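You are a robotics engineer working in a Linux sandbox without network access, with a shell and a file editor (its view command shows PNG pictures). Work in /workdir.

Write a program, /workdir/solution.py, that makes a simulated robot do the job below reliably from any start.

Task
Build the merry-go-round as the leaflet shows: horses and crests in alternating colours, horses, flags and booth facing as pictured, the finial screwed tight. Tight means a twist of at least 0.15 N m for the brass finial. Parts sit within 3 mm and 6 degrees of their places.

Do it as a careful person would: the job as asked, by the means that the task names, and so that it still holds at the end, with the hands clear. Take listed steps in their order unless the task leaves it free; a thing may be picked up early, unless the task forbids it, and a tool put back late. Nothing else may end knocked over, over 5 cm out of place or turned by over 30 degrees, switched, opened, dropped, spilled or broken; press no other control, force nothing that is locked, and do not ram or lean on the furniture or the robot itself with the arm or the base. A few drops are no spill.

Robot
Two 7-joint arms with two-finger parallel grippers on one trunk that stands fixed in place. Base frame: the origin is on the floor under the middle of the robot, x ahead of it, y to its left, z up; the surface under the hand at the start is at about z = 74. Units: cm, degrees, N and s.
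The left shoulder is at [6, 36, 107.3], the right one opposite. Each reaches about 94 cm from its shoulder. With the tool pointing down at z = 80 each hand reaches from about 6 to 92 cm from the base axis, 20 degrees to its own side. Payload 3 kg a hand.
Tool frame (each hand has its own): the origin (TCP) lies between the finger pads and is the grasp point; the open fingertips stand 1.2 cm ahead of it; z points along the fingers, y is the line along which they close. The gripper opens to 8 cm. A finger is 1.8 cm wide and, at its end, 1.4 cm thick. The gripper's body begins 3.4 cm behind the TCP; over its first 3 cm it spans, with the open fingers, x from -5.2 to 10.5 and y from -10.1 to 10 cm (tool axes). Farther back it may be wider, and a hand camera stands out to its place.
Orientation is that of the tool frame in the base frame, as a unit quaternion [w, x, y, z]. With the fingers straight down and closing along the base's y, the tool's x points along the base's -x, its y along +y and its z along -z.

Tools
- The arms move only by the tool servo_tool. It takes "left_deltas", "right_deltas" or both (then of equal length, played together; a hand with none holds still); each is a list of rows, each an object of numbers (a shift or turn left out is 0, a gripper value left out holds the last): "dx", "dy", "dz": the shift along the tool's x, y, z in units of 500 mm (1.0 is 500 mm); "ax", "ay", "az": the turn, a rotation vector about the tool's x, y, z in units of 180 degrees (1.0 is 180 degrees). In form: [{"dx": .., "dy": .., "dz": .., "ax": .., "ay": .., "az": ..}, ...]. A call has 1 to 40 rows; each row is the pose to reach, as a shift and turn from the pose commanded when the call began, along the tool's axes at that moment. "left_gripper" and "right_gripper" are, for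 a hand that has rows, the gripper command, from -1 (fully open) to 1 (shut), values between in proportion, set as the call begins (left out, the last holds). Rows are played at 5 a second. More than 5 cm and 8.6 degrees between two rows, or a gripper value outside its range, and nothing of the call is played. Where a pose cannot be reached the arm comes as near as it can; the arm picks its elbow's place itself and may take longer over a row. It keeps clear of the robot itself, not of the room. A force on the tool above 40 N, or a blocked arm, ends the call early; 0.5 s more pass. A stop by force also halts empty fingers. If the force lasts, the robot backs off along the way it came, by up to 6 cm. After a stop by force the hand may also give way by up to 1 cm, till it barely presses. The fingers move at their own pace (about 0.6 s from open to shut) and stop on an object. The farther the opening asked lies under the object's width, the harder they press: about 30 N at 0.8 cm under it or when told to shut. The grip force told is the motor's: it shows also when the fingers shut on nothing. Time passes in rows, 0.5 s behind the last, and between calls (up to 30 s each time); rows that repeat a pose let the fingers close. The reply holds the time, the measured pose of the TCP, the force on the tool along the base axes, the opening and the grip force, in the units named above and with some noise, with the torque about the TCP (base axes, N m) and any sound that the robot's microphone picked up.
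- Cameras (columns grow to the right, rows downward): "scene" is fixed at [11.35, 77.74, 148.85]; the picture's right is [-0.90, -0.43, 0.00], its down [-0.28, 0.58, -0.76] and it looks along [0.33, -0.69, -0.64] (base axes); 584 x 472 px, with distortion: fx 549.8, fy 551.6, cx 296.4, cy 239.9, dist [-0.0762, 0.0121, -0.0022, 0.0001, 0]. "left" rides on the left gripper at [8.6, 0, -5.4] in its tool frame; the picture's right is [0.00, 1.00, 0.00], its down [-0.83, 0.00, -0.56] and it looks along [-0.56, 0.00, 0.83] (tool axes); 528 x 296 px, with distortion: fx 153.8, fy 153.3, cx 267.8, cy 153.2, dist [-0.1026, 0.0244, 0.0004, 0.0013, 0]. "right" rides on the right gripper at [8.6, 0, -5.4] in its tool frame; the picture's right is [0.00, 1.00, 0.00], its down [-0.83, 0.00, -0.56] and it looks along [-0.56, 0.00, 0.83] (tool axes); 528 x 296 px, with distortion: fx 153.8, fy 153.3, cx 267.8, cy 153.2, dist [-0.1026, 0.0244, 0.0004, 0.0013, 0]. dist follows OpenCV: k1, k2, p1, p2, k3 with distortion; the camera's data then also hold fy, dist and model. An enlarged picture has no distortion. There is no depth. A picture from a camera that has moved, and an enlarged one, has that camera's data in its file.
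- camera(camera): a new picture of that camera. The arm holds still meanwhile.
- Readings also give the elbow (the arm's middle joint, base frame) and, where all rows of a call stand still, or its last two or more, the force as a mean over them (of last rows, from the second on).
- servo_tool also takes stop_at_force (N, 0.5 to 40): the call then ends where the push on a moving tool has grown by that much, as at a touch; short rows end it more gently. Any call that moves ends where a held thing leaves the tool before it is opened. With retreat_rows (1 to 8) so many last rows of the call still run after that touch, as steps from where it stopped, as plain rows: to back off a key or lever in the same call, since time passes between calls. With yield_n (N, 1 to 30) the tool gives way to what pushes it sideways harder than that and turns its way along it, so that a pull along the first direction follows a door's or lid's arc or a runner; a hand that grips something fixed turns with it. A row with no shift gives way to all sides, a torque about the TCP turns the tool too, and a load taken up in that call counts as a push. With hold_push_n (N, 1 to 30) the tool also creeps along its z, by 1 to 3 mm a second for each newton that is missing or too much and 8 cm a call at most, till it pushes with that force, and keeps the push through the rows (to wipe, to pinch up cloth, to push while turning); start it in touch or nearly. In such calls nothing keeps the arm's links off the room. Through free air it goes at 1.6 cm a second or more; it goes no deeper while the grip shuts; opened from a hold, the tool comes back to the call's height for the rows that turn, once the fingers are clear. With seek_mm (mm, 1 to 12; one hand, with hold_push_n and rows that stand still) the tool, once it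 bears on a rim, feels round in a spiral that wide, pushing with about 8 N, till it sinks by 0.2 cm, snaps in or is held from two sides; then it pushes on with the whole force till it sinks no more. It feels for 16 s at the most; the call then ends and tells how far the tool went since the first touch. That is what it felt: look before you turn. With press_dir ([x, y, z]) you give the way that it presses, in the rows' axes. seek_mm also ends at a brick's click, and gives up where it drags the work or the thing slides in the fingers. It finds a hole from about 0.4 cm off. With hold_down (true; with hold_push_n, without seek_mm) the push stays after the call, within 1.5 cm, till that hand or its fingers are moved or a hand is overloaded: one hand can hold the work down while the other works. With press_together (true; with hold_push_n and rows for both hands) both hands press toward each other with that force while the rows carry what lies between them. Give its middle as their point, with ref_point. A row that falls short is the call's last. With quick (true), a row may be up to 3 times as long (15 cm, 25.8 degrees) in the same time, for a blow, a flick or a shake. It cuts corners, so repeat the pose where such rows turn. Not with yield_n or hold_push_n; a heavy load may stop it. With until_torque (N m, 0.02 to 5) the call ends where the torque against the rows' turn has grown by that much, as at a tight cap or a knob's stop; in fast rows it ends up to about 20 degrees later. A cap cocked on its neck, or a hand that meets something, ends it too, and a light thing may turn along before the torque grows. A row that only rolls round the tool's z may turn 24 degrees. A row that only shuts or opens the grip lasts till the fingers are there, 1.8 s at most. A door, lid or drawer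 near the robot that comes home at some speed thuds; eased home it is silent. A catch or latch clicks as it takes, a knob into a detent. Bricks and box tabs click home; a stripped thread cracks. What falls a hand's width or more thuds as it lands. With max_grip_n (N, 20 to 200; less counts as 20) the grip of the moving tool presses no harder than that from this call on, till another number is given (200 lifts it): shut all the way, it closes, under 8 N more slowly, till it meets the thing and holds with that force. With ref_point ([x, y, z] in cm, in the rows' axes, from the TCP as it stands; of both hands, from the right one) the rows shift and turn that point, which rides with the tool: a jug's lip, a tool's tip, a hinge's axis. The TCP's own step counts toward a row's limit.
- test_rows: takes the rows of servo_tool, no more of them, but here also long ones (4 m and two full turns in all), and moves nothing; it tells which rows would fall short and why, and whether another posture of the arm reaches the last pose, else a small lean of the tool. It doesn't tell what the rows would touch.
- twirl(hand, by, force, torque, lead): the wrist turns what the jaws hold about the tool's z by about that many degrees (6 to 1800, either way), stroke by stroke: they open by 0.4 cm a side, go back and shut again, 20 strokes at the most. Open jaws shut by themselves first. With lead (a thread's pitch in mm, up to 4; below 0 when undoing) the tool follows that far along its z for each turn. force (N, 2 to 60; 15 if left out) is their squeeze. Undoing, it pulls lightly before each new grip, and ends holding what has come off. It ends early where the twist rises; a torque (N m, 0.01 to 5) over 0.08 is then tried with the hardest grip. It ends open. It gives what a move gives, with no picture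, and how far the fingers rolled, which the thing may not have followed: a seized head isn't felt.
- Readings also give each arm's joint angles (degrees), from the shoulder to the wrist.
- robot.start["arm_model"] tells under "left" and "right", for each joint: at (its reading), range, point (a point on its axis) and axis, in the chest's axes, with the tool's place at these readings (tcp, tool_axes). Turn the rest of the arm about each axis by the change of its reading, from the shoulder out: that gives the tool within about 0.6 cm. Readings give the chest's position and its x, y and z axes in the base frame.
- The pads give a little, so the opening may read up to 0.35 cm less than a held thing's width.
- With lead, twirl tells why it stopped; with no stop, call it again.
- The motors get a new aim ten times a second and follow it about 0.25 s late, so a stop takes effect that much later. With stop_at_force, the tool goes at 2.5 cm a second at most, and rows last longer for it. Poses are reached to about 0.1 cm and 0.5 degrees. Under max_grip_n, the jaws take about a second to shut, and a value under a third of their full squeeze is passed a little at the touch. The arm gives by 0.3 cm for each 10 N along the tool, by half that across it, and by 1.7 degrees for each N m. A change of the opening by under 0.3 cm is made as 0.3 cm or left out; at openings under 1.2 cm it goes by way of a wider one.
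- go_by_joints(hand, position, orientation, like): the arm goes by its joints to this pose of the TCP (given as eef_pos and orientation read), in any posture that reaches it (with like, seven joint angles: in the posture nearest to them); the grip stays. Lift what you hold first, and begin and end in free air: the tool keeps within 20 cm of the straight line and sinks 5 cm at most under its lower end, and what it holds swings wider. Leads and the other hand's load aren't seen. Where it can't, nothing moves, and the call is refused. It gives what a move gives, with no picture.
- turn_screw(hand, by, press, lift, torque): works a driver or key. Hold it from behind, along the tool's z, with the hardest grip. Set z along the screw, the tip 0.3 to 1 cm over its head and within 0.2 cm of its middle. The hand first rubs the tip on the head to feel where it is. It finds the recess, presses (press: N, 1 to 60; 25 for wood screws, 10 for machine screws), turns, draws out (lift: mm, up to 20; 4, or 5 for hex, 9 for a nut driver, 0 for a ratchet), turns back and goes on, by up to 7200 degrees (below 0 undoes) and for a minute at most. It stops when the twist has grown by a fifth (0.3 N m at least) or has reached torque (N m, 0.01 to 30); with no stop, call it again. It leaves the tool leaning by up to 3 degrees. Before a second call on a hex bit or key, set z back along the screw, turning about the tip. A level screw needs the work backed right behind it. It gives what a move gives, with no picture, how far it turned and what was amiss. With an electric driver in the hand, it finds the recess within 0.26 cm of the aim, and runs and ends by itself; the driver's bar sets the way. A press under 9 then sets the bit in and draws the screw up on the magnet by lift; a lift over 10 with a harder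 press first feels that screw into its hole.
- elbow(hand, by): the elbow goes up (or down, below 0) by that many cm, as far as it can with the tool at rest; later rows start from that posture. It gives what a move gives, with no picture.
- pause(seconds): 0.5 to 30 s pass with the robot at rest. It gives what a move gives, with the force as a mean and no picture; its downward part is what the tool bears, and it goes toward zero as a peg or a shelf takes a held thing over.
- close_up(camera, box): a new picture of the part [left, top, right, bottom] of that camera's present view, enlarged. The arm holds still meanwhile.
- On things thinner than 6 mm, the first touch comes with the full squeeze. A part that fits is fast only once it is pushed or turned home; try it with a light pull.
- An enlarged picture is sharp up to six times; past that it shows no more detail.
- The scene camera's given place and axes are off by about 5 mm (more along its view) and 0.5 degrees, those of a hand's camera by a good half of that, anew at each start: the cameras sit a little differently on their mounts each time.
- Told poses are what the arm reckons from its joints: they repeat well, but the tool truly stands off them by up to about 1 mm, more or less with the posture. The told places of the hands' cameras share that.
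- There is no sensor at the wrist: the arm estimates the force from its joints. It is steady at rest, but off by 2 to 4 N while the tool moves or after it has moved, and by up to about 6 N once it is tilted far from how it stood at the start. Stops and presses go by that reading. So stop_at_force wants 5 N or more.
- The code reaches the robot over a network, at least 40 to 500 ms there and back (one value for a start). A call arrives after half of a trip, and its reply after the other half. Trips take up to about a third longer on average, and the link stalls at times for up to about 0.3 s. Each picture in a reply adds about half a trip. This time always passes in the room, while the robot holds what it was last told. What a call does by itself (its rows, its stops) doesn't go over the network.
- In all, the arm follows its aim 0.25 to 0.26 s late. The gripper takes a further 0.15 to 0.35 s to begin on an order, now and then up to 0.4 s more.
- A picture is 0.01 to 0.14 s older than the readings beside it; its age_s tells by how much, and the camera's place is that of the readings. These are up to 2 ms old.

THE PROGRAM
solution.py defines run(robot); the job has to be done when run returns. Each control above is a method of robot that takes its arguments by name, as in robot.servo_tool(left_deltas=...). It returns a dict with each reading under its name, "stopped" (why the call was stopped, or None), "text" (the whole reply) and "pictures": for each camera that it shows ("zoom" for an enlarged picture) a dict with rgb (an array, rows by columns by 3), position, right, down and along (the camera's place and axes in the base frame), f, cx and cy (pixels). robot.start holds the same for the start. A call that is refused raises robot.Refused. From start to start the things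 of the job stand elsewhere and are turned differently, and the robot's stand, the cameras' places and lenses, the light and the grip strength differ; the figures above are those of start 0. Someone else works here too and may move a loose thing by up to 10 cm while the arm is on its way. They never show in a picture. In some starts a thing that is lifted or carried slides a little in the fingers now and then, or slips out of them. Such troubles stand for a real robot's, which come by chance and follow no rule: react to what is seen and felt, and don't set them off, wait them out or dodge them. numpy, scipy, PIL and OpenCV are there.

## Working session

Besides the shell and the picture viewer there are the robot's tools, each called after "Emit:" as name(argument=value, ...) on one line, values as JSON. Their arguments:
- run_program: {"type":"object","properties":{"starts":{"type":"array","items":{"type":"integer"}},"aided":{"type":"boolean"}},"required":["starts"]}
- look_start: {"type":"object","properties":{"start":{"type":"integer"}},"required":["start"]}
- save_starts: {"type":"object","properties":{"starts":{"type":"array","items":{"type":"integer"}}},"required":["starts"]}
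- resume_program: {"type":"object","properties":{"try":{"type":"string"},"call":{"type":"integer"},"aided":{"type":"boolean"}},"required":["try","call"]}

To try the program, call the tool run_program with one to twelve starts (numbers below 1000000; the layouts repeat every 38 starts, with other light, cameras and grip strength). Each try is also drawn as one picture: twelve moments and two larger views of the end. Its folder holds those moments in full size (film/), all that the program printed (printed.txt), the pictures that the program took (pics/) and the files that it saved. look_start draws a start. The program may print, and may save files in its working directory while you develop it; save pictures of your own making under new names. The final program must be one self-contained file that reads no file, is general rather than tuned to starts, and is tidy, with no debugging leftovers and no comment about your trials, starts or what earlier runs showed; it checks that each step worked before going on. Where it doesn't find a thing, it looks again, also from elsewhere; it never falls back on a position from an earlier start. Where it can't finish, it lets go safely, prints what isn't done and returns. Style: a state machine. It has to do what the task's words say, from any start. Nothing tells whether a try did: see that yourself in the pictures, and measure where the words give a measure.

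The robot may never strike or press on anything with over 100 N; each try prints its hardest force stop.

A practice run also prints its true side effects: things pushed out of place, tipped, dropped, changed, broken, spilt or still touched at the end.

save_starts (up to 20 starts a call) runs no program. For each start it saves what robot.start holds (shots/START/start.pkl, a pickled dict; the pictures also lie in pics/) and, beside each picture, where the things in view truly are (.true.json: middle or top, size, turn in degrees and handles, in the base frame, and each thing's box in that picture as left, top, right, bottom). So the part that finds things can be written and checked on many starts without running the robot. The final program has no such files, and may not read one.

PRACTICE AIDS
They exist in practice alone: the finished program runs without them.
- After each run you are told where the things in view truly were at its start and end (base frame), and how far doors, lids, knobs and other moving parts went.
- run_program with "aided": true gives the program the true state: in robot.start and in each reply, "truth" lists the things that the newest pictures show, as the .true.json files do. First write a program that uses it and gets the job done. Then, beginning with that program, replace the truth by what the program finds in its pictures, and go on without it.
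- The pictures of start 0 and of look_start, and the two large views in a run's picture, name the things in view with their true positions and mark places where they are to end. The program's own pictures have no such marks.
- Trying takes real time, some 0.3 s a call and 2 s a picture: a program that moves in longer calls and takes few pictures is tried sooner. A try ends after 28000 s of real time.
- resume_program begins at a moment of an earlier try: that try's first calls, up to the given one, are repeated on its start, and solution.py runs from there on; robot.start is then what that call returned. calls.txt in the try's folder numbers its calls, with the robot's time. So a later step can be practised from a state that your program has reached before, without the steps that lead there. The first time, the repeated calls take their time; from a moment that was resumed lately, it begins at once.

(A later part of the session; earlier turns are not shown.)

View /workdir/pics/f1.png

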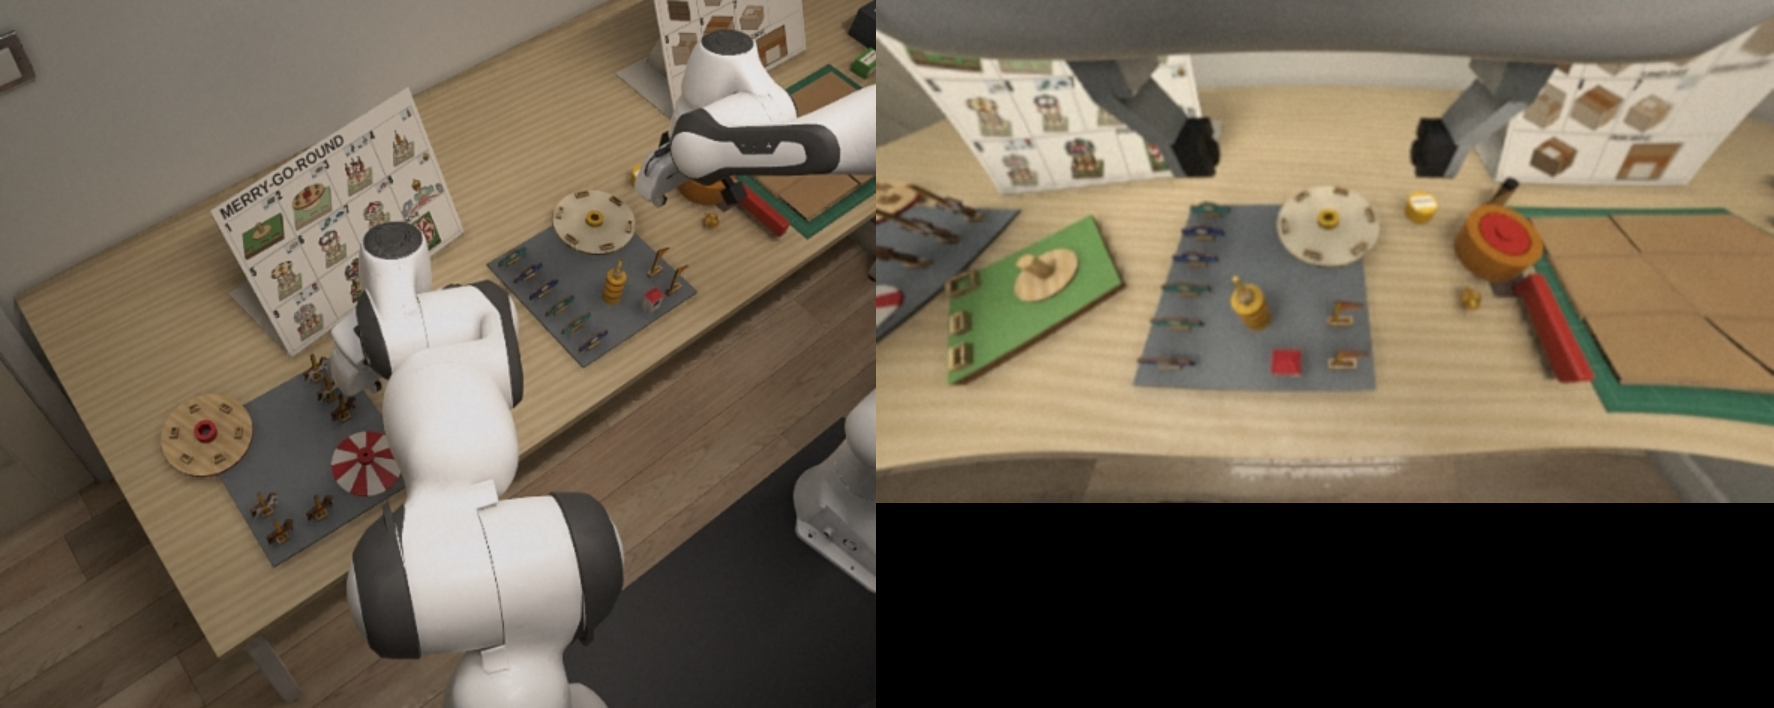

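View /workdir/pics/f2.png

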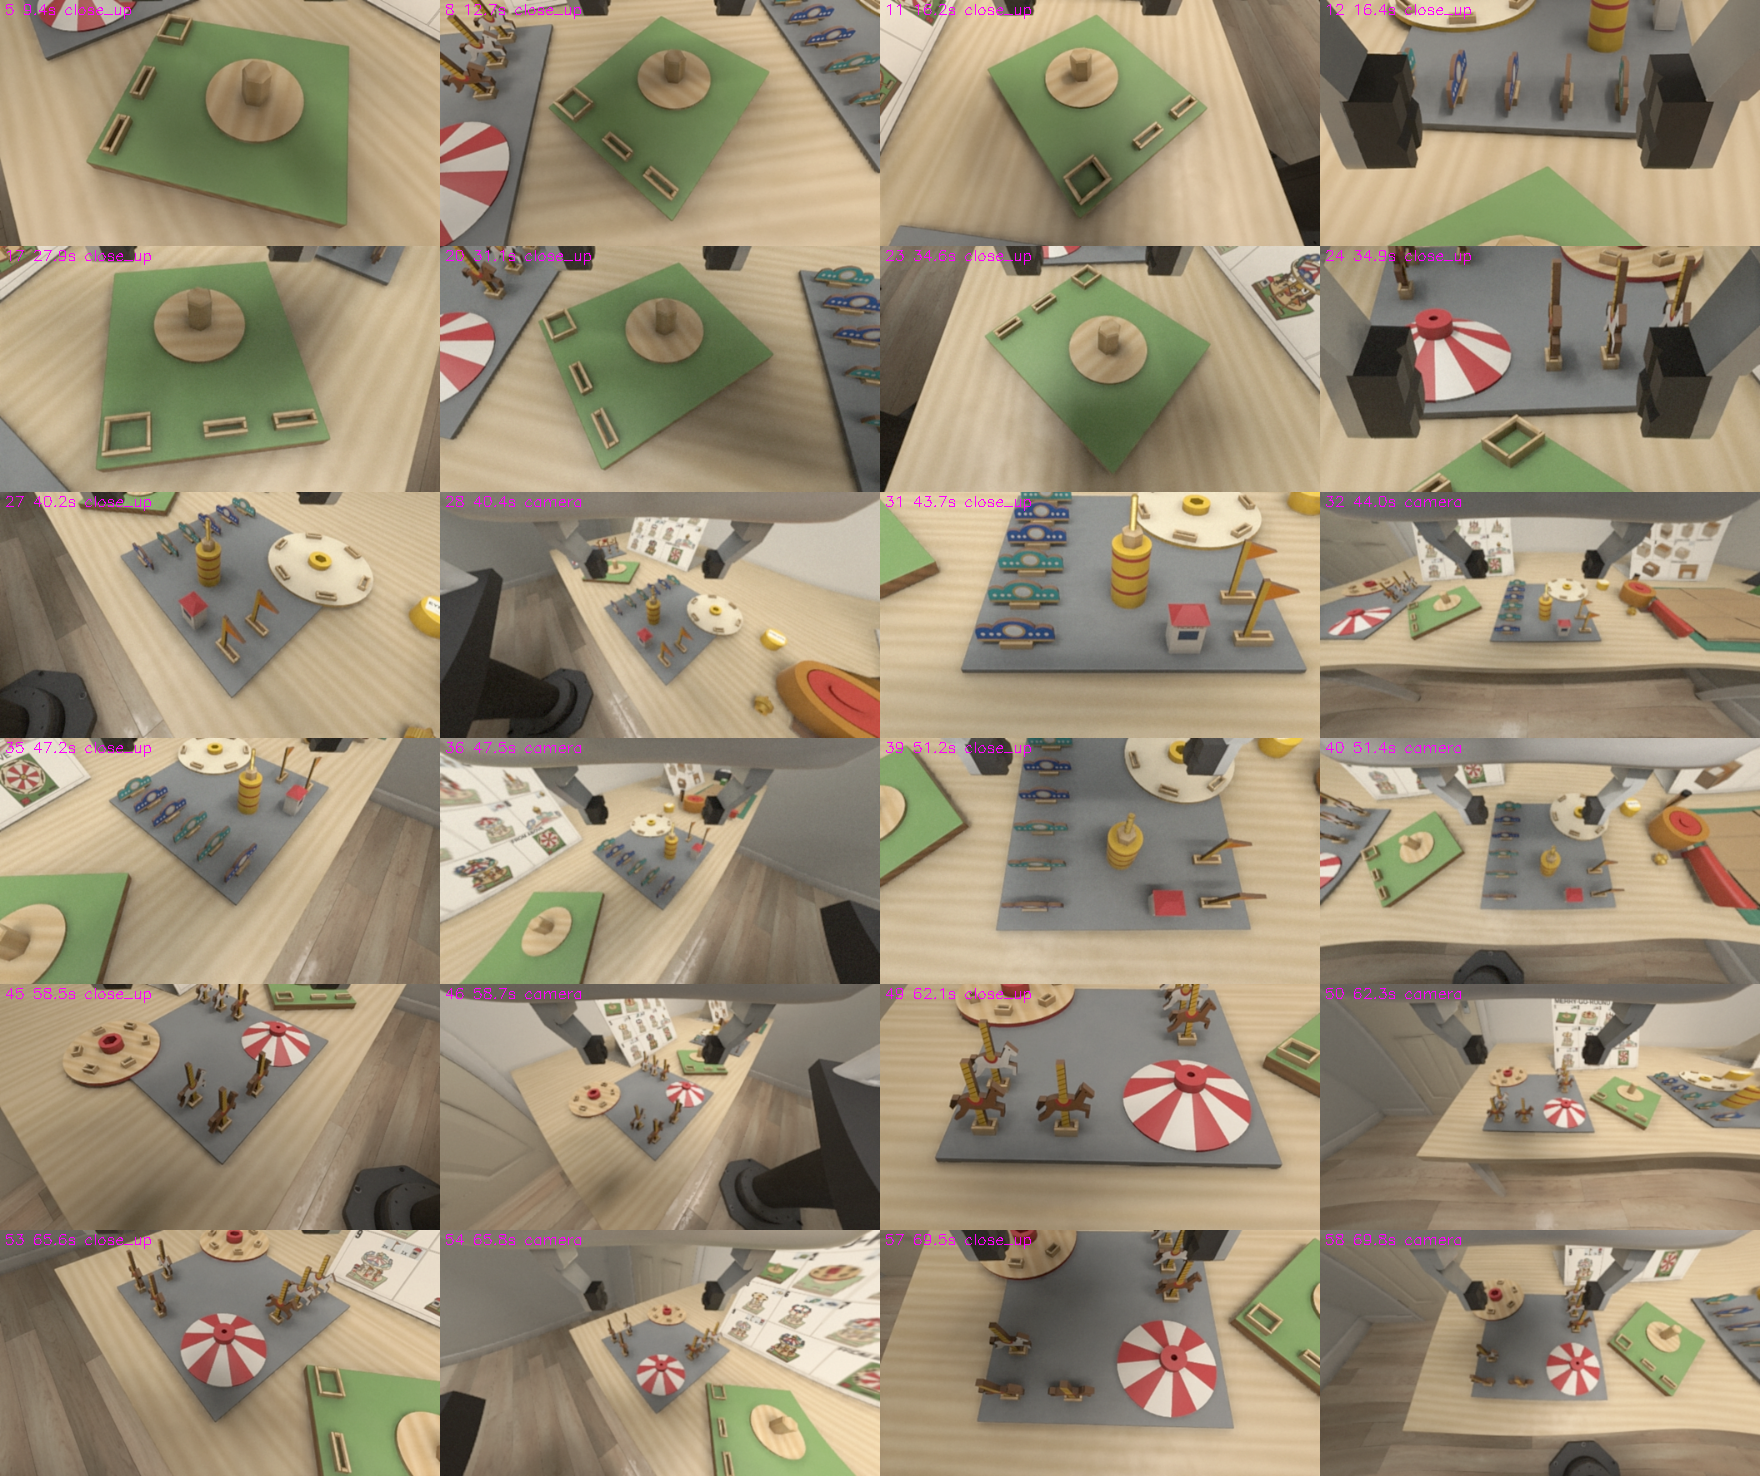

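Emit:
run_program(starts=[264,265,266,267,268,269,270,271,272,273,274,275])

```text
start 264: the program ran to its end; ended at 1820 s after 980 calls; force stops 0; side effects: none; picture: runs/055_start264/film.png
truly, at the start (base frame, cm): fairground plinth middle [71.3, 9.5, 76.9], turned 163.0 degrees; round platform middle [81.7, 51.7, 75.8], turned -46.0 degrees; carousel horse middle [68.5, 48.5, 78.6], turned -91.0 degrees; carousel horse middle [63.2, 41.5, 78.6], turned -91.0 degrees; carousel horse middle [85.2, 29.2, 78.6], turned -91.0 degrees; carousel horse middle [63.3, 48.5, 78.6], turned -91.0 degrees; carousel horse middle [80.6, 29.3, 78.6], turned -91.0 degrees; carousel horse middle [76.0, 29.3, 78.6], turned -91.0 degrees; centre column middle [66.4, -28.4, 80.3], turned -171.0 degrees; upper deck middle [83.3, -29.7, 75.5], turned -122.0 degrees; painted crest middle [62.5, -13.2, 76.3], turned -90.0 degrees; painted crest middle [67.1, -13.2, 76.3], turned -90.0 degrees; painted crest middle [76.3, -13.2, 76.3], turned -90.0 degrees; painted crest middle [71.7, -13.2, 76.3], turned -90.0 degrees; painted crest middle [80.9, -13.2, 76.3], turned -90.0 degrees; painted crest middle [85.5, -13.2, 76.3], turned -90.0 degrees
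truly, at the end (base frame, cm): fairground plinth middle [67.3, 3.5, 76.9], turned -90.0 degrees; round platform middle [69.0, 3.6, 77.3], turned -30.0 degrees; carousel horse middle [71.8, -1.1, 80.7], turned 30.0 degrees; carousel horse middle [66.4, -1.2, 80.7], turned -30.0 degrees; carousel horse middle [71.5, 8.0, 80.8], turned 150.0 degrees; carousel horse middle [66.2, 8.2, 80.7], turned -150.0 degrees; carousel horse middle [63.6, 3.4, 80.7], turned -90.0 degrees; carousel horse middle [74.4, 3.7, 80.7], turned 90.0 degrees; centre column middle [69.0, 3.5, 84.0], turned -150.0 degrees; upper deck middle [69.0, 3.5, 85.6], turned -89.0 degrees; painted crest middle [72.3, 9.5, 86.9], turned 151.0 degrees; painted crest middle [75.8, 3.6, 86.9], turned -89.0 degrees; painted crest middle [72.4, -2.3, 86.9], turned -149.0 degrees; painted crest middle [65.5, 9.4, 86.9], turned -149.0 degrees; painted crest middle [62.2, 3.4, 86.9], turned -90.0 degrees; painted crest middle [65.6, -2.4, 86.9], turned 151.0 degrees
Not done: white horse

start 265: the program ran to its end; ended at 1742 s after 865 calls; force stops 0; side effects: none; picture: runs/055_start265/film.png
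truly, at the start (base frame, cm): fairground plinth middle [64.0, 6.4, 76.9], turned -107.0 degrees; round platform middle [71.6, 49.5, 75.8], turned 48.0 degrees; carousel horse middle [58.2, 47.4, 78.6], turned -90.0 degrees; carousel horse middle [53.0, 40.4, 78.6], turned -90.0 degrees; carousel horse middle [75.2, 28.4, 78.6], turned -90.0 degrees; carousel horse middle [53.0, 47.4, 78.6], turned -90.0 degrees; carousel horse middle [70.6, 28.4, 78.6], turned -90.0 degrees; carousel horse middle [66.0, 28.4, 78.6], turned -90.0 degrees; centre column middle [50.7, -21.7, 80.3], turned 21.0 degrees; upper deck middle [76.0, -31.3, 75.5], turned 75.0 degrees; painted crest middle [52.5, -13.2, 76.3], turned -90.0 degrees; painted crest middle [57.1, -13.2, 76.3], turned -90.0 degrees; painted crest middle [66.3, -13.2, 76.3], turned -90.0 degrees; painted crest middle [61.7, -13.2, 76.3], turned -90.0 degrees; painted crest middle [70.9, -13.2, 76.3], turned -90.0 degrees; painted crest middle [75.5, -13.2, 76.3], turned -90.0 degrees
truly, at the end (base frame, cm): fairground plinth middle [59.9, 4.4, 76.9], turned -90.0 degrees; round platform middle [61.6, 4.4, 77.3], turned 30.0 degrees; carousel horse middle [64.4, -0.2, 80.7], turned 30.0 degrees; carousel horse middle [59.0, -0.3, 80.7], turned -30.0 degrees; carousel horse middle [64.3, 9.1, 80.7], turned 150.0 degrees; carousel horse middle [58.9, 9.0, 80.7], turned -150.0 degrees; carousel horse middle [56.3, 4.3, 80.7], turned -90.0 degrees; carousel horse middle [67.0, 4.5, 80.7], turned 90.0 degrees; centre column middle [61.6, 4.4, 84.0], turned 29.0 degrees; upper deck middle [61.6, 4.4, 85.6], turned 89.0 degrees; painted crest middle [65.1, 10.2, 86.9], turned -31.0 degrees; painted crest middle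 [68.4, 4.2, 86.9], turned -91.0 degrees; painted crest middle [65.0, -1.6, 86.9], turned -151.0 degrees; painted crest middle [58.3, 10.3, 86.9], turned -151.0 degrees; painted crest middle [54.8, 4.4, 86.9], turned -91.0 degrees; painted crest middle [58.2, -1.5, 86.9], turned 149.0 degrees
The merry-go-round is built and its finial is tight.

start 266: the program ran to its end; ended at 1426 s after 770 calls; force stops 0; side effects: none; picture: runs/055_start266/film.png
truly, at the start (base frame, cm): fairground plinth middle [48.8, -7.7, 76.9], turned 79.0 degrees; round platform middle [58.3, 34.3, 75.8], turned 33.0 degrees; carousel horse middle [43.2, 32.4, 78.6], turned -90.0 degrees; carousel horse middle [38.0, 25.4, 78.6], turned -90.0 degrees; carousel horse middle [60.2, 13.4, 78.6], turned -90.0 degrees; carousel horse middle [38.0, 32.4, 78.6], turned -90.0 degrees; carousel horse middle [55.6, 13.4, 78.6], turned -90.0 degrees; carousel horse middle [51.0, 13.4, 78.6], turned -90.0 degrees; centre column middle [40.2, -35.5, 80.3], turned 8.0 degrees; upper deck middle [57.2, -43.5, 75.5], turned 117.0 degrees; painted crest middle [34.0, -26.3, 76.3], turned -87.0 degrees; painted crest middle [38.6, -26.0, 76.3], turned -87.0 degrees; painted crest middle [47.8, -25.5, 76.3], turned -87.0 degrees; painted crest middle [43.2, -25.7, 76.3], turned -87.0 degrees; painted crest middle [52.4, -25.2, 76.3], turned -87.0 degrees; painted crest middle [57.0, -24.9, 76.3], turned -87.0 degrees
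truly, at the end (base frame, cm): fairground plinth middle [48.8, -7.7, 76.9], turned -90.0 degrees; round platform middle [50.5, -7.7, 77.3], turned 31.0 degrees; carousel horse middle [53.0, -3.0, 80.7], turned 151.0 degrees; carousel horse middle [55.9, -7.5, 80.7], turned 91.0 degrees; carousel horse middle [53.4, -12.3, 80.7], turned 31.0 degrees; carousel horse middle [47.7, -3.2, 80.7], turned -149.0 degrees; carousel horse middle [45.1, -8.0, 80.7], turned -89.0 degrees; carousel horse middle [48.0, -12.5, 80.7], turned -29.0 degrees; centre column middle [50.5, -7.7, 84.0], turned 30.0 degrees; upper deck middle [50.5, -7.7, 85.6], turned 90.0 degrees; painted crest middle [43.7, -7.8, 86.9], turned -91.0 degrees; painted crest middle [57.3, -7.8, 86.9], turned -90.0 degrees; painted crest middle [53.9, -1.9, 86.9], turned 150.0 degrees; painted crest middle [47.1, -1.8, 86.9], turned -151.0 degrees; painted crest middle [53.8, -13.6, 86.9], turned -150.0 degrees; painted crest middle [47.0, -13.6, 86.9], turned 150.0 degrees
The merry-go-round is built and its finial is tight.

start 267: the program ran to its end; ended at 1325 s after 708 calls; force stops 0; side effects: none; picture: runs/055_start267/film.png
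truly, at the start (base frame, cm): fairground plinth middle [63.9, -2.1, 76.9], turned -93.0 degrees; round platform middle [72.3, 34.4, 75.8], turned 74.0 degrees; carousel horse middle [58.2, 37.4, 78.6], turned -90.0 degrees; carousel horse middle [53.0, 30.4, 78.6], turned -90.0 degrees; carousel horse middle [75.2, 18.5, 78.6], turned -90.0 degrees; carousel horse middle [53.0, 37.4, 78.6], turned -90.0 degrees; carousel horse middle [70.6, 18.5, 78.6], turned -90.0 degrees; carousel horse middle [66.0, 18.5, 78.6], turned -90.0 degrees; centre column middle [54.9, -28.7, 80.3], turned -87.0 degrees; upper deck middle [73.0, -36.9, 75.5], turned 151.0 degrees; painted crest middle [52.5, -20.2, 76.3], turned -87.0 degrees; painted crest middle [57.1, -20.0, 76.3], turned -87.0 degrees; painted crest middle [66.3, -19.5, 76.3], turned -87.0 degrees; painted crest middle [61.7, -19.7, 76.3], turned -87.0 degrees; painted crest middle [70.9, -19.2, 76.3], turned -87.0 degrees; painted crest middle [75.4, -19.0, 76.3], turned -87.0 degrees
truly, at the end (base frame, cm): fairground plinth middle [63.9, -2.1, 76.9], turned -93.0 degrees; round platform middle [65.6, -2.1, 77.3], turned 87.0 degrees; carousel horse middle [68.5, 2.4, 80.7], turned 147.0 degrees; carousel horse middle [71.0, -2.4, 80.7], turned 87.0 degrees; carousel horse middle [68.1, -6.9, 80.7], turned 26.0 degrees; carousel horse middle [63.1, 2.6, 80.7], turned -153.0 degrees; carousel horse middle [60.2, -1.9, 80.7], turned -93.0 degrees; carousel horse middle [62.8, -6.7, 80.7], turned -33.0 degrees; centre column middle [65.6, -2.1, 84.0], turned -93.0 degrees; upper deck middle [65.7, -2.1, 85.6], turned 147.0 degrees; painted crest middle [69.3, 3.6, 86.9], turned 147.0 degrees; painted crest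 middle [72.4, -2.5, 86.9], turned 87.0 degrees; painted crest middle [68.7, -8.2, 86.9], turned -153.0 degrees; painted crest middle [62.6, 3.9, 86.9], turned -153.0 degrees; painted crest middle [58.9, -1.7, 86.9], turned -93.0 degrees; painted crest middle [62.0, -7.8, 86.9], turned 147.0 degrees
The merry-go-round is built and its finial is tight.

start 268: the program ran to its end; ended at 1234 s after 689 calls; force stops 0; side effects: none; picture: runs/055_start268/film.png
truly, at the start (base frame, cm): fairground plinth middle [70.9, 4.0, 76.9], turned -117.0 degrees; round platform middle [84.6, 50.6, 75.8], turned 133.0 degrees; carousel horse middle [68.2, 47.5, 78.6], turned -90.0 degrees; carousel horse middle [63.0, 40.4, 78.6], turned -90.0 degrees; carousel horse middle [85.2, 28.5, 78.6], turned -90.0 degrees; carousel horse middle [63.0, 47.4, 78.6], turned -90.0 degrees; carousel horse middle [80.6, 28.5, 78.6], turned -90.0 degrees; carousel horse middle [76.0, 28.5, 78.6], turned -90.0 degrees; centre column middle [60.7, -22.8, 80.3], turned 46.0 degrees; upper deck middle [77.7, -30.3, 75.5], turned -91.0 degrees; painted crest middle [61.1, -15.0, 76.3], turned -91.0 degrees; painted crest middle [65.7, -15.1, 76.3], turned -91.0 degrees; painted crest middle [74.9, -15.3, 76.3], turned -91.0 degrees; painted crest middle [70.3, -15.2, 76.3], turned -91.0 degrees; painted crest middle [79.5, -15.3, 76.3], turned -91.0 degrees; painted crest middle [84.1, -15.4, 76.3], turned -91.0 degrees
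truly, at the end (base frame, cm): fairground plinth middle [68.9, 2.1, 76.9], turned -90.0 degrees; round platform middle [70.6, 2.1, 77.3], turned 150.0 degrees; carousel horse middle [65.2, 2.1, 80.7], turned -90.0 degrees; carousel horse middle [67.9, 6.7, 80.7], turned -150.0 degrees; carousel horse middle [73.2, 6.8, 80.7], turned 150.0 degrees; carousel horse middle [76.0, 2.1, 80.7], turned 90.0 degrees; carousel horse middle [73.4, -2.5, 80.7], turned 29.0 degrees; carousel horse middle [68.0, -2.6, 80.7], turned -30.0 degrees; centre column middle [70.6, 2.1, 84.0], turned 30.0 degrees; upper deck middle [70.6, 2.1, 85.6], turned -90.0 degrees; painted crest middle [74.0, 8.0, 86.9], turned -30.0 degrees; painted crest middle [77.4, 2.1, 86.9], turned -91.0 degrees; painted crest middle [74.0, -3.8, 86.9], turned -150.0 degrees; painted crest middle [67.2, 8.0, 86.9], turned -150.0 degrees; painted crest middle [63.8, 2.2, 86.9], turned -91.0 degrees; painted crest middle [67.1, -3.7, 86.9], turned 150.0 degrees
The merry-go-round is built and its finial is tight.

start 269: the program ran to its end; ended at 1210 s after 691 calls; force stops 0; side effects: none; picture: runs/055_start269/film.png
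truly, at the start (base frame, cm): fairground plinth middle [55.0, 1.7, 76.9], turned -90.0 degrees; round platform middle [65.2, 46.7, 75.8], turned -141.0 degrees; carousel horse middle [48.9, 42.8, 78.6], turned -91.0 degrees; carousel horse middle [43.6, 35.9, 78.6], turned -91.0 degrees; carousel horse middle [65.6, 23.5, 78.6], turned -91.0 degrees; carousel horse middle [43.7, 42.9, 78.6], turned -91.0 degrees; carousel horse middle [61.0, 23.5, 78.6], turned -91.0 degrees; carousel horse middle [56.4, 23.6, 78.6], turned -91.0 degrees; centre column middle [42.0, -23.8, 80.3], turned -121.0 degrees; upper deck middle [64.7, -33.1, 75.5], turned 36.0 degrees; painted crest middle [40.7, -16.3, 76.3], turned -87.0 degrees; painted crest middle [45.3, -16.1, 76.3], turned -87.0 degrees; painted crest middle [54.5, -15.6, 76.3], turned -87.0 degrees; painted crest middle [49.9, -15.8, 76.3], turned -87.0 degrees; painted crest middle [59.1, -15.3, 76.3], turned -87.0 degrees; painted crest middle [63.7, -15.1, 76.3], turned -87.0 degrees
truly, at the end (base frame, cm): fairground plinth middle [55.2, 1.7, 76.9], turned -90.0 degrees; round platform middle [56.9, 1.7, 77.3], turned 149.0 degrees; carousel horse middle [59.6, 6.4, 80.7], turned 149.0 degrees; carousel horse middle [62.3, 1.7, 80.7], turned 89.0 degrees; carousel horse middle [59.5, -3.0, 80.7], turned 29.0 degrees; carousel horse middle [54.2, 6.4, 80.7], turned -151.0 degrees; carousel horse middle [51.5, 1.8, 80.7], turned -91.0 degrees; carousel horse middle [54.2, -3.0, 80.7], turned -31.0 degrees; centre column middle [56.9, 1.7, 84.0], turned -150.0 degrees; upper deck middle [56.8, 1.6, 85.6], turned 30.0 degrees; painted crest middle [60.2, 7.5, 86.9], turned 150.0 degrees; painted crest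 middle [63.6, 1.6, 86.9], turned -90.0 degrees; painted crest middle [60.3, -4.2, 86.9], turned -150.0 degrees; painted crest middle [53.4, 7.5, 86.9], turned -150.0 degrees; painted crest middle [50.1, 1.7, 86.9], turned -90.0 degrees; painted crest middle [53.5, -4.2, 86.9], turned 150.0 degrees
The merry-go-round is built and its finial is tight.

start 270: the program ran to its end; ended at 1593 s after 874 calls; force stops 0; side effects: none; picture: runs/055_start270/film.png
truly, at the start (base frame, cm): fairground plinth middle [65.0, -9.5, 76.9], turned -97.0 degrees; round platform middle [73.5, 29.9, 75.8], turned -52.0 degrees; carousel horse middle [58.2, 32.4, 78.6], turned -90.0 degrees; carousel horse middle [53.0, 25.4, 78.6], turned -90.0 degrees; carousel horse middle [75.2, 13.4, 78.6], turned -90.0 degrees; carousel horse middle [53.0, 32.4, 78.6], turned -90.0 degrees; carousel horse middle [70.6, 13.4, 78.6], turned -90.0 degrees; carousel horse middle [66.0, 13.4, 78.6], turned -90.0 degrees; centre column middle [49.4, -39.8, 80.3], turned -69.0 degrees; upper deck middle [68.0, -46.3, 75.5], turned -90.0 degrees; painted crest middle [51.1, -31.3, 76.3], turned -90.0 degrees; painted crest middle [55.7, -31.3, 76.3], turned -90.0 degrees; painted crest middle [64.9, -31.3, 76.3], turned -90.0 degrees; painted crest middle [60.3, -31.3, 76.3], turned -90.0 degrees; painted crest middle [69.5, -31.3, 76.3], turned -90.0 degrees; painted crest middle [74.1, -31.3, 76.3], turned -90.0 degrees
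truly, at the end (base frame, cm): fairground plinth middle [59.1, -7.5, 76.9], turned -90.0 degrees; round platform middle [60.8, -7.5, 77.3], turned -29.0 degrees; carousel horse middle [63.4, -2.7, 80.7], turned 151.0 degrees; carousel horse middle [66.1, -7.3, 80.7], turned 91.0 degrees; carousel horse middle [63.6, -12.1, 80.7], turned 31.0 degrees; carousel horse middle [57.9, -2.9, 80.7], turned -150.0 degrees; carousel horse middle [55.4, -7.6, 80.7], turned -89.0 degrees; carousel horse middle [58.2, -12.2, 80.7], turned -30.0 degrees; centre column middle [60.8, -7.5, 84.0], turned -91.0 degrees; upper deck middle [60.8, -7.5, 85.6], turned -92.0 degrees; painted crest middle [64.4, -1.8, 86.9], turned 148.0 degrees; painted crest middle [67.5, -7.7, 86.9], turned 88.0 degrees; painted crest middle [64.0, -13.5, 86.9], turned 28.0 degrees; painted crest middle [57.6, -1.5, 86.9], turned -152.0 degrees; painted crest middle [53.9, -7.2, 86.9], turned -92.0 degrees; painted crest middle [57.2, -13.2, 86.9], turned 148.0 degrees
The merry-go-round is built and its finial is tight.

start 271: the program ran to its end; ended at 1665 s after 1026 calls; force stops 0; side effects: none; picture: runs/055_start271/film.png
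truly, at the start (base frame, cm): fairground plinth middle [52.9, 1.7, 76.9], turned 95.0 degrees; round platform middle [66.4, 41.3, 75.8], turned -147.0 degrees; carousel horse middle [47.9, 45.6, 78.6], turned -90.0 degrees; carousel horse middle [42.8, 38.5, 78.6], turned -90.0 degrees; carousel horse middle [65.0, 26.6, 78.6], turned -90.0 degrees; carousel horse middle [42.7, 45.5, 78.6], turned -90.0 degrees; carousel horse middle [60.4, 26.6, 78.6], turned -90.0 degrees; carousel horse middle [55.8, 26.6, 78.6], turned -90.0 degrees; centre column middle [44.5, -24.9, 80.3], turned -74.0 degrees; upper deck middle [62.9, -39.0, 75.5], turned 105.0 degrees; painted crest middle [42.5, -18.2, 76.3], turned -90.0 degrees; painted crest middle [47.1, -18.2, 76.3], turned -90.0 degrees; painted crest middle [56.3, -18.2, 76.3], turned -90.0 degrees; painted crest middle [51.7, -18.2, 76.3], turned -90.0 degrees; painted crest middle [60.9, -18.2, 76.3], turned -90.0 degrees; painted crest middle [65.5, -18.2, 76.3], turned -90.0 degrees
truly, at the end (base frame, cm): fairground plinth middle [53.0, 2.3, 76.9], turned -90.0 degrees; round platform middle [54.7, 2.3, 77.3], turned -147.0 degrees; carousel horse middle [57.1, 7.1, 80.7], turned 153.0 degrees; carousel horse middle [52.3, -2.5, 80.7], turned -28.0 degrees; carousel horse middle [57.7, -2.2, 80.7], turned 32.0 degrees; carousel horse middle [51.7, 6.8, 80.7], turned -147.0 degrees; carousel horse middle [49.3, 2.0, 80.7], turned -87.0 degrees; carousel horse middle [60.1, 2.6, 80.7], turned 92.0 degrees; centre column middle [54.7, 2.3, 84.0], turned -89.0 degrees; upper deck middle [54.7, 2.3, 85.6], turned 91.0 degrees; painted crest middle [58.0, 8.2, 86.9], turned 151.0 degrees; painted crest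 middle [61.5, 2.4, 86.9], turned -89.0 degrees; painted crest middle [58.1, -3.5, 86.9], turned -149.0 degrees; painted crest middle [51.2, 8.1, 86.9], turned -149.0 degrees; painted crest middle [47.9, 2.2, 86.9], turned -89.0 degrees; painted crest middle [51.4, -3.7, 86.9], turned 151.0 degrees
The merry-go-round is built and its finial is tight.

start 272: the program ran to its end; ended at 1490 s after 729 calls; force stops 0; side effects: none; picture: runs/055_start272/film.png
truly, at the start (base frame, cm): fairground plinth middle [58.3, -1.0, 76.9], turned -164.0 degrees; round platform middle [69.3, 45.3, 75.8], turned -62.0 degrees; carousel horse middle [52.3, 44.3, 78.6], turned -93.0 degrees; carousel horse middle [46.8, 37.5, 78.6], turned -93.0 degrees; carousel horse middle [68.3, 24.4, 78.6], turned -93.0 degrees; carousel horse middle [47.1, 44.5, 78.6], turned -93.0 degrees; carousel horse middle [63.7, 24.6, 78.6], turned -93.0 degrees; carousel horse middle [59.1, 24.9, 78.6], turned -93.0 degrees; centre column middle [45.0, -31.9, 80.3], turned 115.0 degrees; upper deck middle [70.8, -39.7, 75.5], turned -96.0 degrees; painted crest middle [47.1, -22.3, 76.3], turned -91.0 degrees; painted crest middle [51.7, -22.4, 76.3], turned -91.0 degrees; painted crest middle [60.9, -22.6, 76.3], turned -91.0 degrees; painted crest middle [56.3, -22.5, 76.3], turned -91.0 degrees; painted crest middle [65.5, -22.6, 76.3], turned -91.0 degrees; painted crest middle [70.1, -22.7, 76.3], turned -91.0 degrees
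truly, at the end (base frame, cm): fairground plinth middle [58.3, -1.1, 76.9], turned -90.0 degrees; round platform middle [60.0, -1.1, 77.3], turned -90.0 degrees; carousel horse middle [62.6, 3.6, 80.7], turned 150.0 degrees; carousel horse middle [57.4, -5.8, 80.7], turned -30.0 degrees; carousel horse middle [62.7, -5.7, 80.7], turned 30.0 degrees; carousel horse middle [57.2, 3.6, 80.7], turned -150.0 degrees; carousel horse middle [54.6, -1.1, 80.7], turned -90.0 degrees; carousel horse middle [65.4, -1.0, 80.7], turned 90.0 degrees; centre column middle [60.0, -1.1, 84.0], turned 90.0 degrees; upper deck middle [60.0, -1.1, 85.6], turned -90.0 degrees; painted crest middle [63.4, 4.8, 86.9], turned 150.0 degrees; painted crest middle [66.8, -1.1, 86.9], turned -90.0 degrees; painted crest middle [53.2, -1.1, 86.9], turned -90.0 degrees; painted crest middle [56.6, 4.7, 86.9], turned -150.0 degrees; painted crest middle [63.5, -7.0, 86.9], turned -150.0 degrees; painted crest middle [56.7, -7.0, 86.9], turned 150.0 degrees
The merry-go-round is built and its finial is tight.

start 273: the program ran to its end; ended at 1259 s after 723 calls; force stops 0; side effects: none; picture: runs/055_start273/film.png
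truly, at the start (base frame, cm): fairground plinth middle [59.2, 1.6, 76.9], turned -77.0 degrees; round platform middle [71.9, 43.0, 75.8], turned 87.0 degrees; carousel horse middle [53.7, 43.4, 78.6], turned -93.0 degrees; carousel horse middle [48.1, 36.7, 78.6], turned -93.0 degrees; carousel horse middle [69.5, 23.4, 78.6], turned -93.0 degrees; carousel horse middle [48.5, 43.7, 78.6], turned -93.0 degrees; carousel horse middle [64.9, 23.7, 78.6], turned -93.0 degrees; carousel horse middle [60.4, 24.0, 78.6], turned -93.0 degrees; centre column middle [54.2, -22.9, 80.3], turned 179.0 degrees; upper deck middle [70.1, -32.8, 75.5], turned 147.0 degrees; painted crest middle [44.2, -15.6, 76.3], turned -88.0 degrees; painted crest middle [48.8, -15.4, 76.3], turned -88.0 degrees; painted crest middle [58.0, -15.0, 76.3], turned -88.0 degrees; painted crest middle [53.4, -15.2, 76.3], turned -88.0 degrees; painted crest middle [62.6, -14.9, 76.3], turned -88.0 degrees; painted crest middle [67.2, -14.7, 76.3], turned -88.0 degrees
truly, at the end (base frame, cm): fairground plinth middle [59.2, 1.6, 76.9], turned -78.0 degrees; round platform middle [60.9, 1.9, 77.3], turned 102.0 degrees; carousel horse middle [62.5, 7.1, 80.7], turned 162.0 degrees; carousel horse middle [59.4, -3.2, 80.7], turned -18.0 degrees; carousel horse middle [64.6, -2.0, 80.7], turned 43.0 degrees; carousel horse middle [57.2, 5.9, 80.7], turned -138.0 degrees; carousel horse middle [55.7, 0.7, 80.7], turned -78.0 degrees; carousel horse middle [66.2, 3.1, 80.7], turned 103.0 degrees; centre column middle [60.9, 1.9, 84.0], turned -137.0 degrees; upper deck middle [60.9, 2.0, 85.6], turned 163.0 degrees; painted crest middle [63.0, 8.4, 86.9], turned 163.0 degrees; painted crest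 middle [67.6, 3.4, 86.9], turned -77.0 degrees; painted crest middle [65.5, -3.0, 86.9], turned -137.0 degrees; painted crest middle [56.3, 6.9, 86.9], turned -137.0 degrees; painted crest middle [54.3, 0.4, 86.9], turned -77.0 degrees; painted crest middle [58.9, -4.5, 86.9], turned 163.0 degrees
The merry-go-round is built and its finial is tight.

start 274: the program ran to its end; ended at 1765 s after 836 calls; force stops 0; side effects: none; picture: runs/055_start274/film.png
truly, at the start (base frame, cm): fairground plinth middle [68.1, -11.0, 76.9], turned -164.0 degrees; round platform middle [77.6, 31.9, 75.8], turned 113.0 degrees; carousel horse middle [61.7, 35.0, 78.6], turned -93.0 degrees; carousel horse middle [56.1, 28.3, 78.6], turned -93.0 degrees; carousel horse middle [77.6, 15.0, 78.6], turned -93.0 degrees; carousel horse middle [56.5, 35.3, 78.6], turned -93.0 degrees; carousel horse middle [73.0, 15.3, 78.6], turned -93.0 degrees; carousel horse middle [68.4, 15.5, 78.6], turned -93.0 degrees; centre column middle [57.9, -36.9, 80.3], turned 8.0 degrees; upper deck middle [77.0, -44.0, 75.5], turned -174.0 degrees; painted crest middle [57.5, -30.0, 76.3], turned -88.0 degrees; painted crest middle [62.1, -29.8, 76.3], turned -88.0 degrees; painted crest middle [71.3, -29.4, 76.3], turned -88.0 degrees; painted crest middle [66.7, -29.6, 76.3], turned -88.0 degrees; painted crest middle [75.9, -29.3, 76.3], turned -88.0 degrees; painted crest middle [80.5, -29.1, 76.3], turned -88.0 degrees
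truly, at the end (base frame, cm): fairground plinth middle [64.0, -1.0, 76.9], turned -90.0 degrees; round platform middle [65.7, -1.0, 77.3], turned 90.0 degrees; carousel horse middle [68.4, 3.7, 80.7], turned 151.0 degrees; carousel horse middle [71.2, -0.9, 80.7], turned 90.0 degrees; carousel horse middle [68.6, -5.6, 80.7], turned 30.0 degrees; carousel horse middle [63.0, 3.6, 80.7], turned -149.0 degrees; carousel horse middle [60.4, -1.1, 80.7], turned -90.0 degrees; carousel horse middle [63.1, -5.8, 80.7], turned -30.0 degrees; centre column middle [65.7, -1.0, 84.0], turned 30.0 degrees; upper deck middle [65.7, -1.0, 85.6], turned -150.0 degrees; painted crest middle [69.1, 4.9, 86.9], turned 150.0 degrees; painted crest middle [72.5, -1.0, 86.9], turned -90.0 degrees; painted crest middle [69.1, -6.9, 86.9], turned -150.0 degrees; painted crest middle [62.2, 4.9, 86.9], turned -150.0 degrees; painted crest middle [58.9, -1.0, 86.9], turned 90.0 degrees; painted crest middle [62.3, -6.8, 86.9], turned -29.0 degrees
The merry-go-round is built and its finial is tight.

start 275: the program ran to its end; ended at 1220 s after 696 calls; force stops 0; side effects: none; picture: runs/055_start275/film.png
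truly, at the start (base frame, cm): fairground plinth middle [59.0, 4.8, 76.9], turned -126.0 degrees; round platform middle [68.6, 44.0, 75.8], turned -152.0 degrees; carousel horse middle [51.6, 46.5, 78.6], turned -92.0 degrees; carousel horse middle [46.1, 39.7, 78.6], turned -92.0 degrees; carousel horse middle [67.8, 26.8, 78.6], turned -92.0 degrees; carousel horse middle [46.4, 46.7, 78.6], turned -92.0 degrees; carousel horse middle [63.2, 27.0, 78.6], turned -92.0 degrees; carousel horse middle [58.6, 27.2, 78.6], turned -92.0 degrees; centre column middle [53.1, -24.4, 80.3], turned -61.0 degrees; upper deck middle [70.9, -32.2, 75.5], turned -165.0 degrees; painted crest middle [46.6, -16.9, 76.3], turned -86.0 degrees; painted crest middle [51.2, -16.5, 76.3], turned -86.0 degrees; painted crest middle [60.3, -15.8, 76.3], turned -86.0 degrees; painted crest middle [55.7, -16.2, 76.3], turned -86.0 degrees; painted crest middle [64.9, -15.4, 76.3], turned -86.0 degrees; painted crest middle [69.5, -15.1, 76.3], turned -86.0 degrees
truly, at the end (base frame, cm): fairground plinth middle [59.1, 4.7, 76.9], turned -90.0 degrees; round platform middle [60.8, 4.7, 77.3], turned -150.0 degrees; carousel horse middle [63.4, 9.4, 80.7], turned 151.0 degrees; carousel horse middle [58.3, 0.0, 80.7], turned -30.0 degrees; carousel horse middle [63.7, 0.1, 80.7], turned 30.0 degrees; carousel horse middle [58.1, 9.3, 80.7], turned -150.0 degrees; carousel horse middle [55.5, 4.6, 80.7], turned -90.0 degrees; carousel horse middle [66.2, 4.8, 80.7], turned 91.0 degrees; centre column middle [60.8, 4.7, 84.0], turned -30.0 degrees; upper deck middle [60.8, 4.7, 85.6], turned -150.0 degrees; painted crest middle [64.2, 10.6, 86.9], turned 150.0 degrees; painted crest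 middle [67.6, 4.7, 86.9], turned -90.0 degrees; painted crest middle [54.0, 4.7, 86.9], turned -90.0 degrees; painted crest middle [57.4, 10.6, 86.9], turned -150.0 degrees; painted crest middle [64.2, -1.2, 86.9], turned -150.0 degrees; painted crest middle [57.4, -1.2, 86.9], turned 150.0 degrees
The merry-go-round is built and its finial is tight.
```

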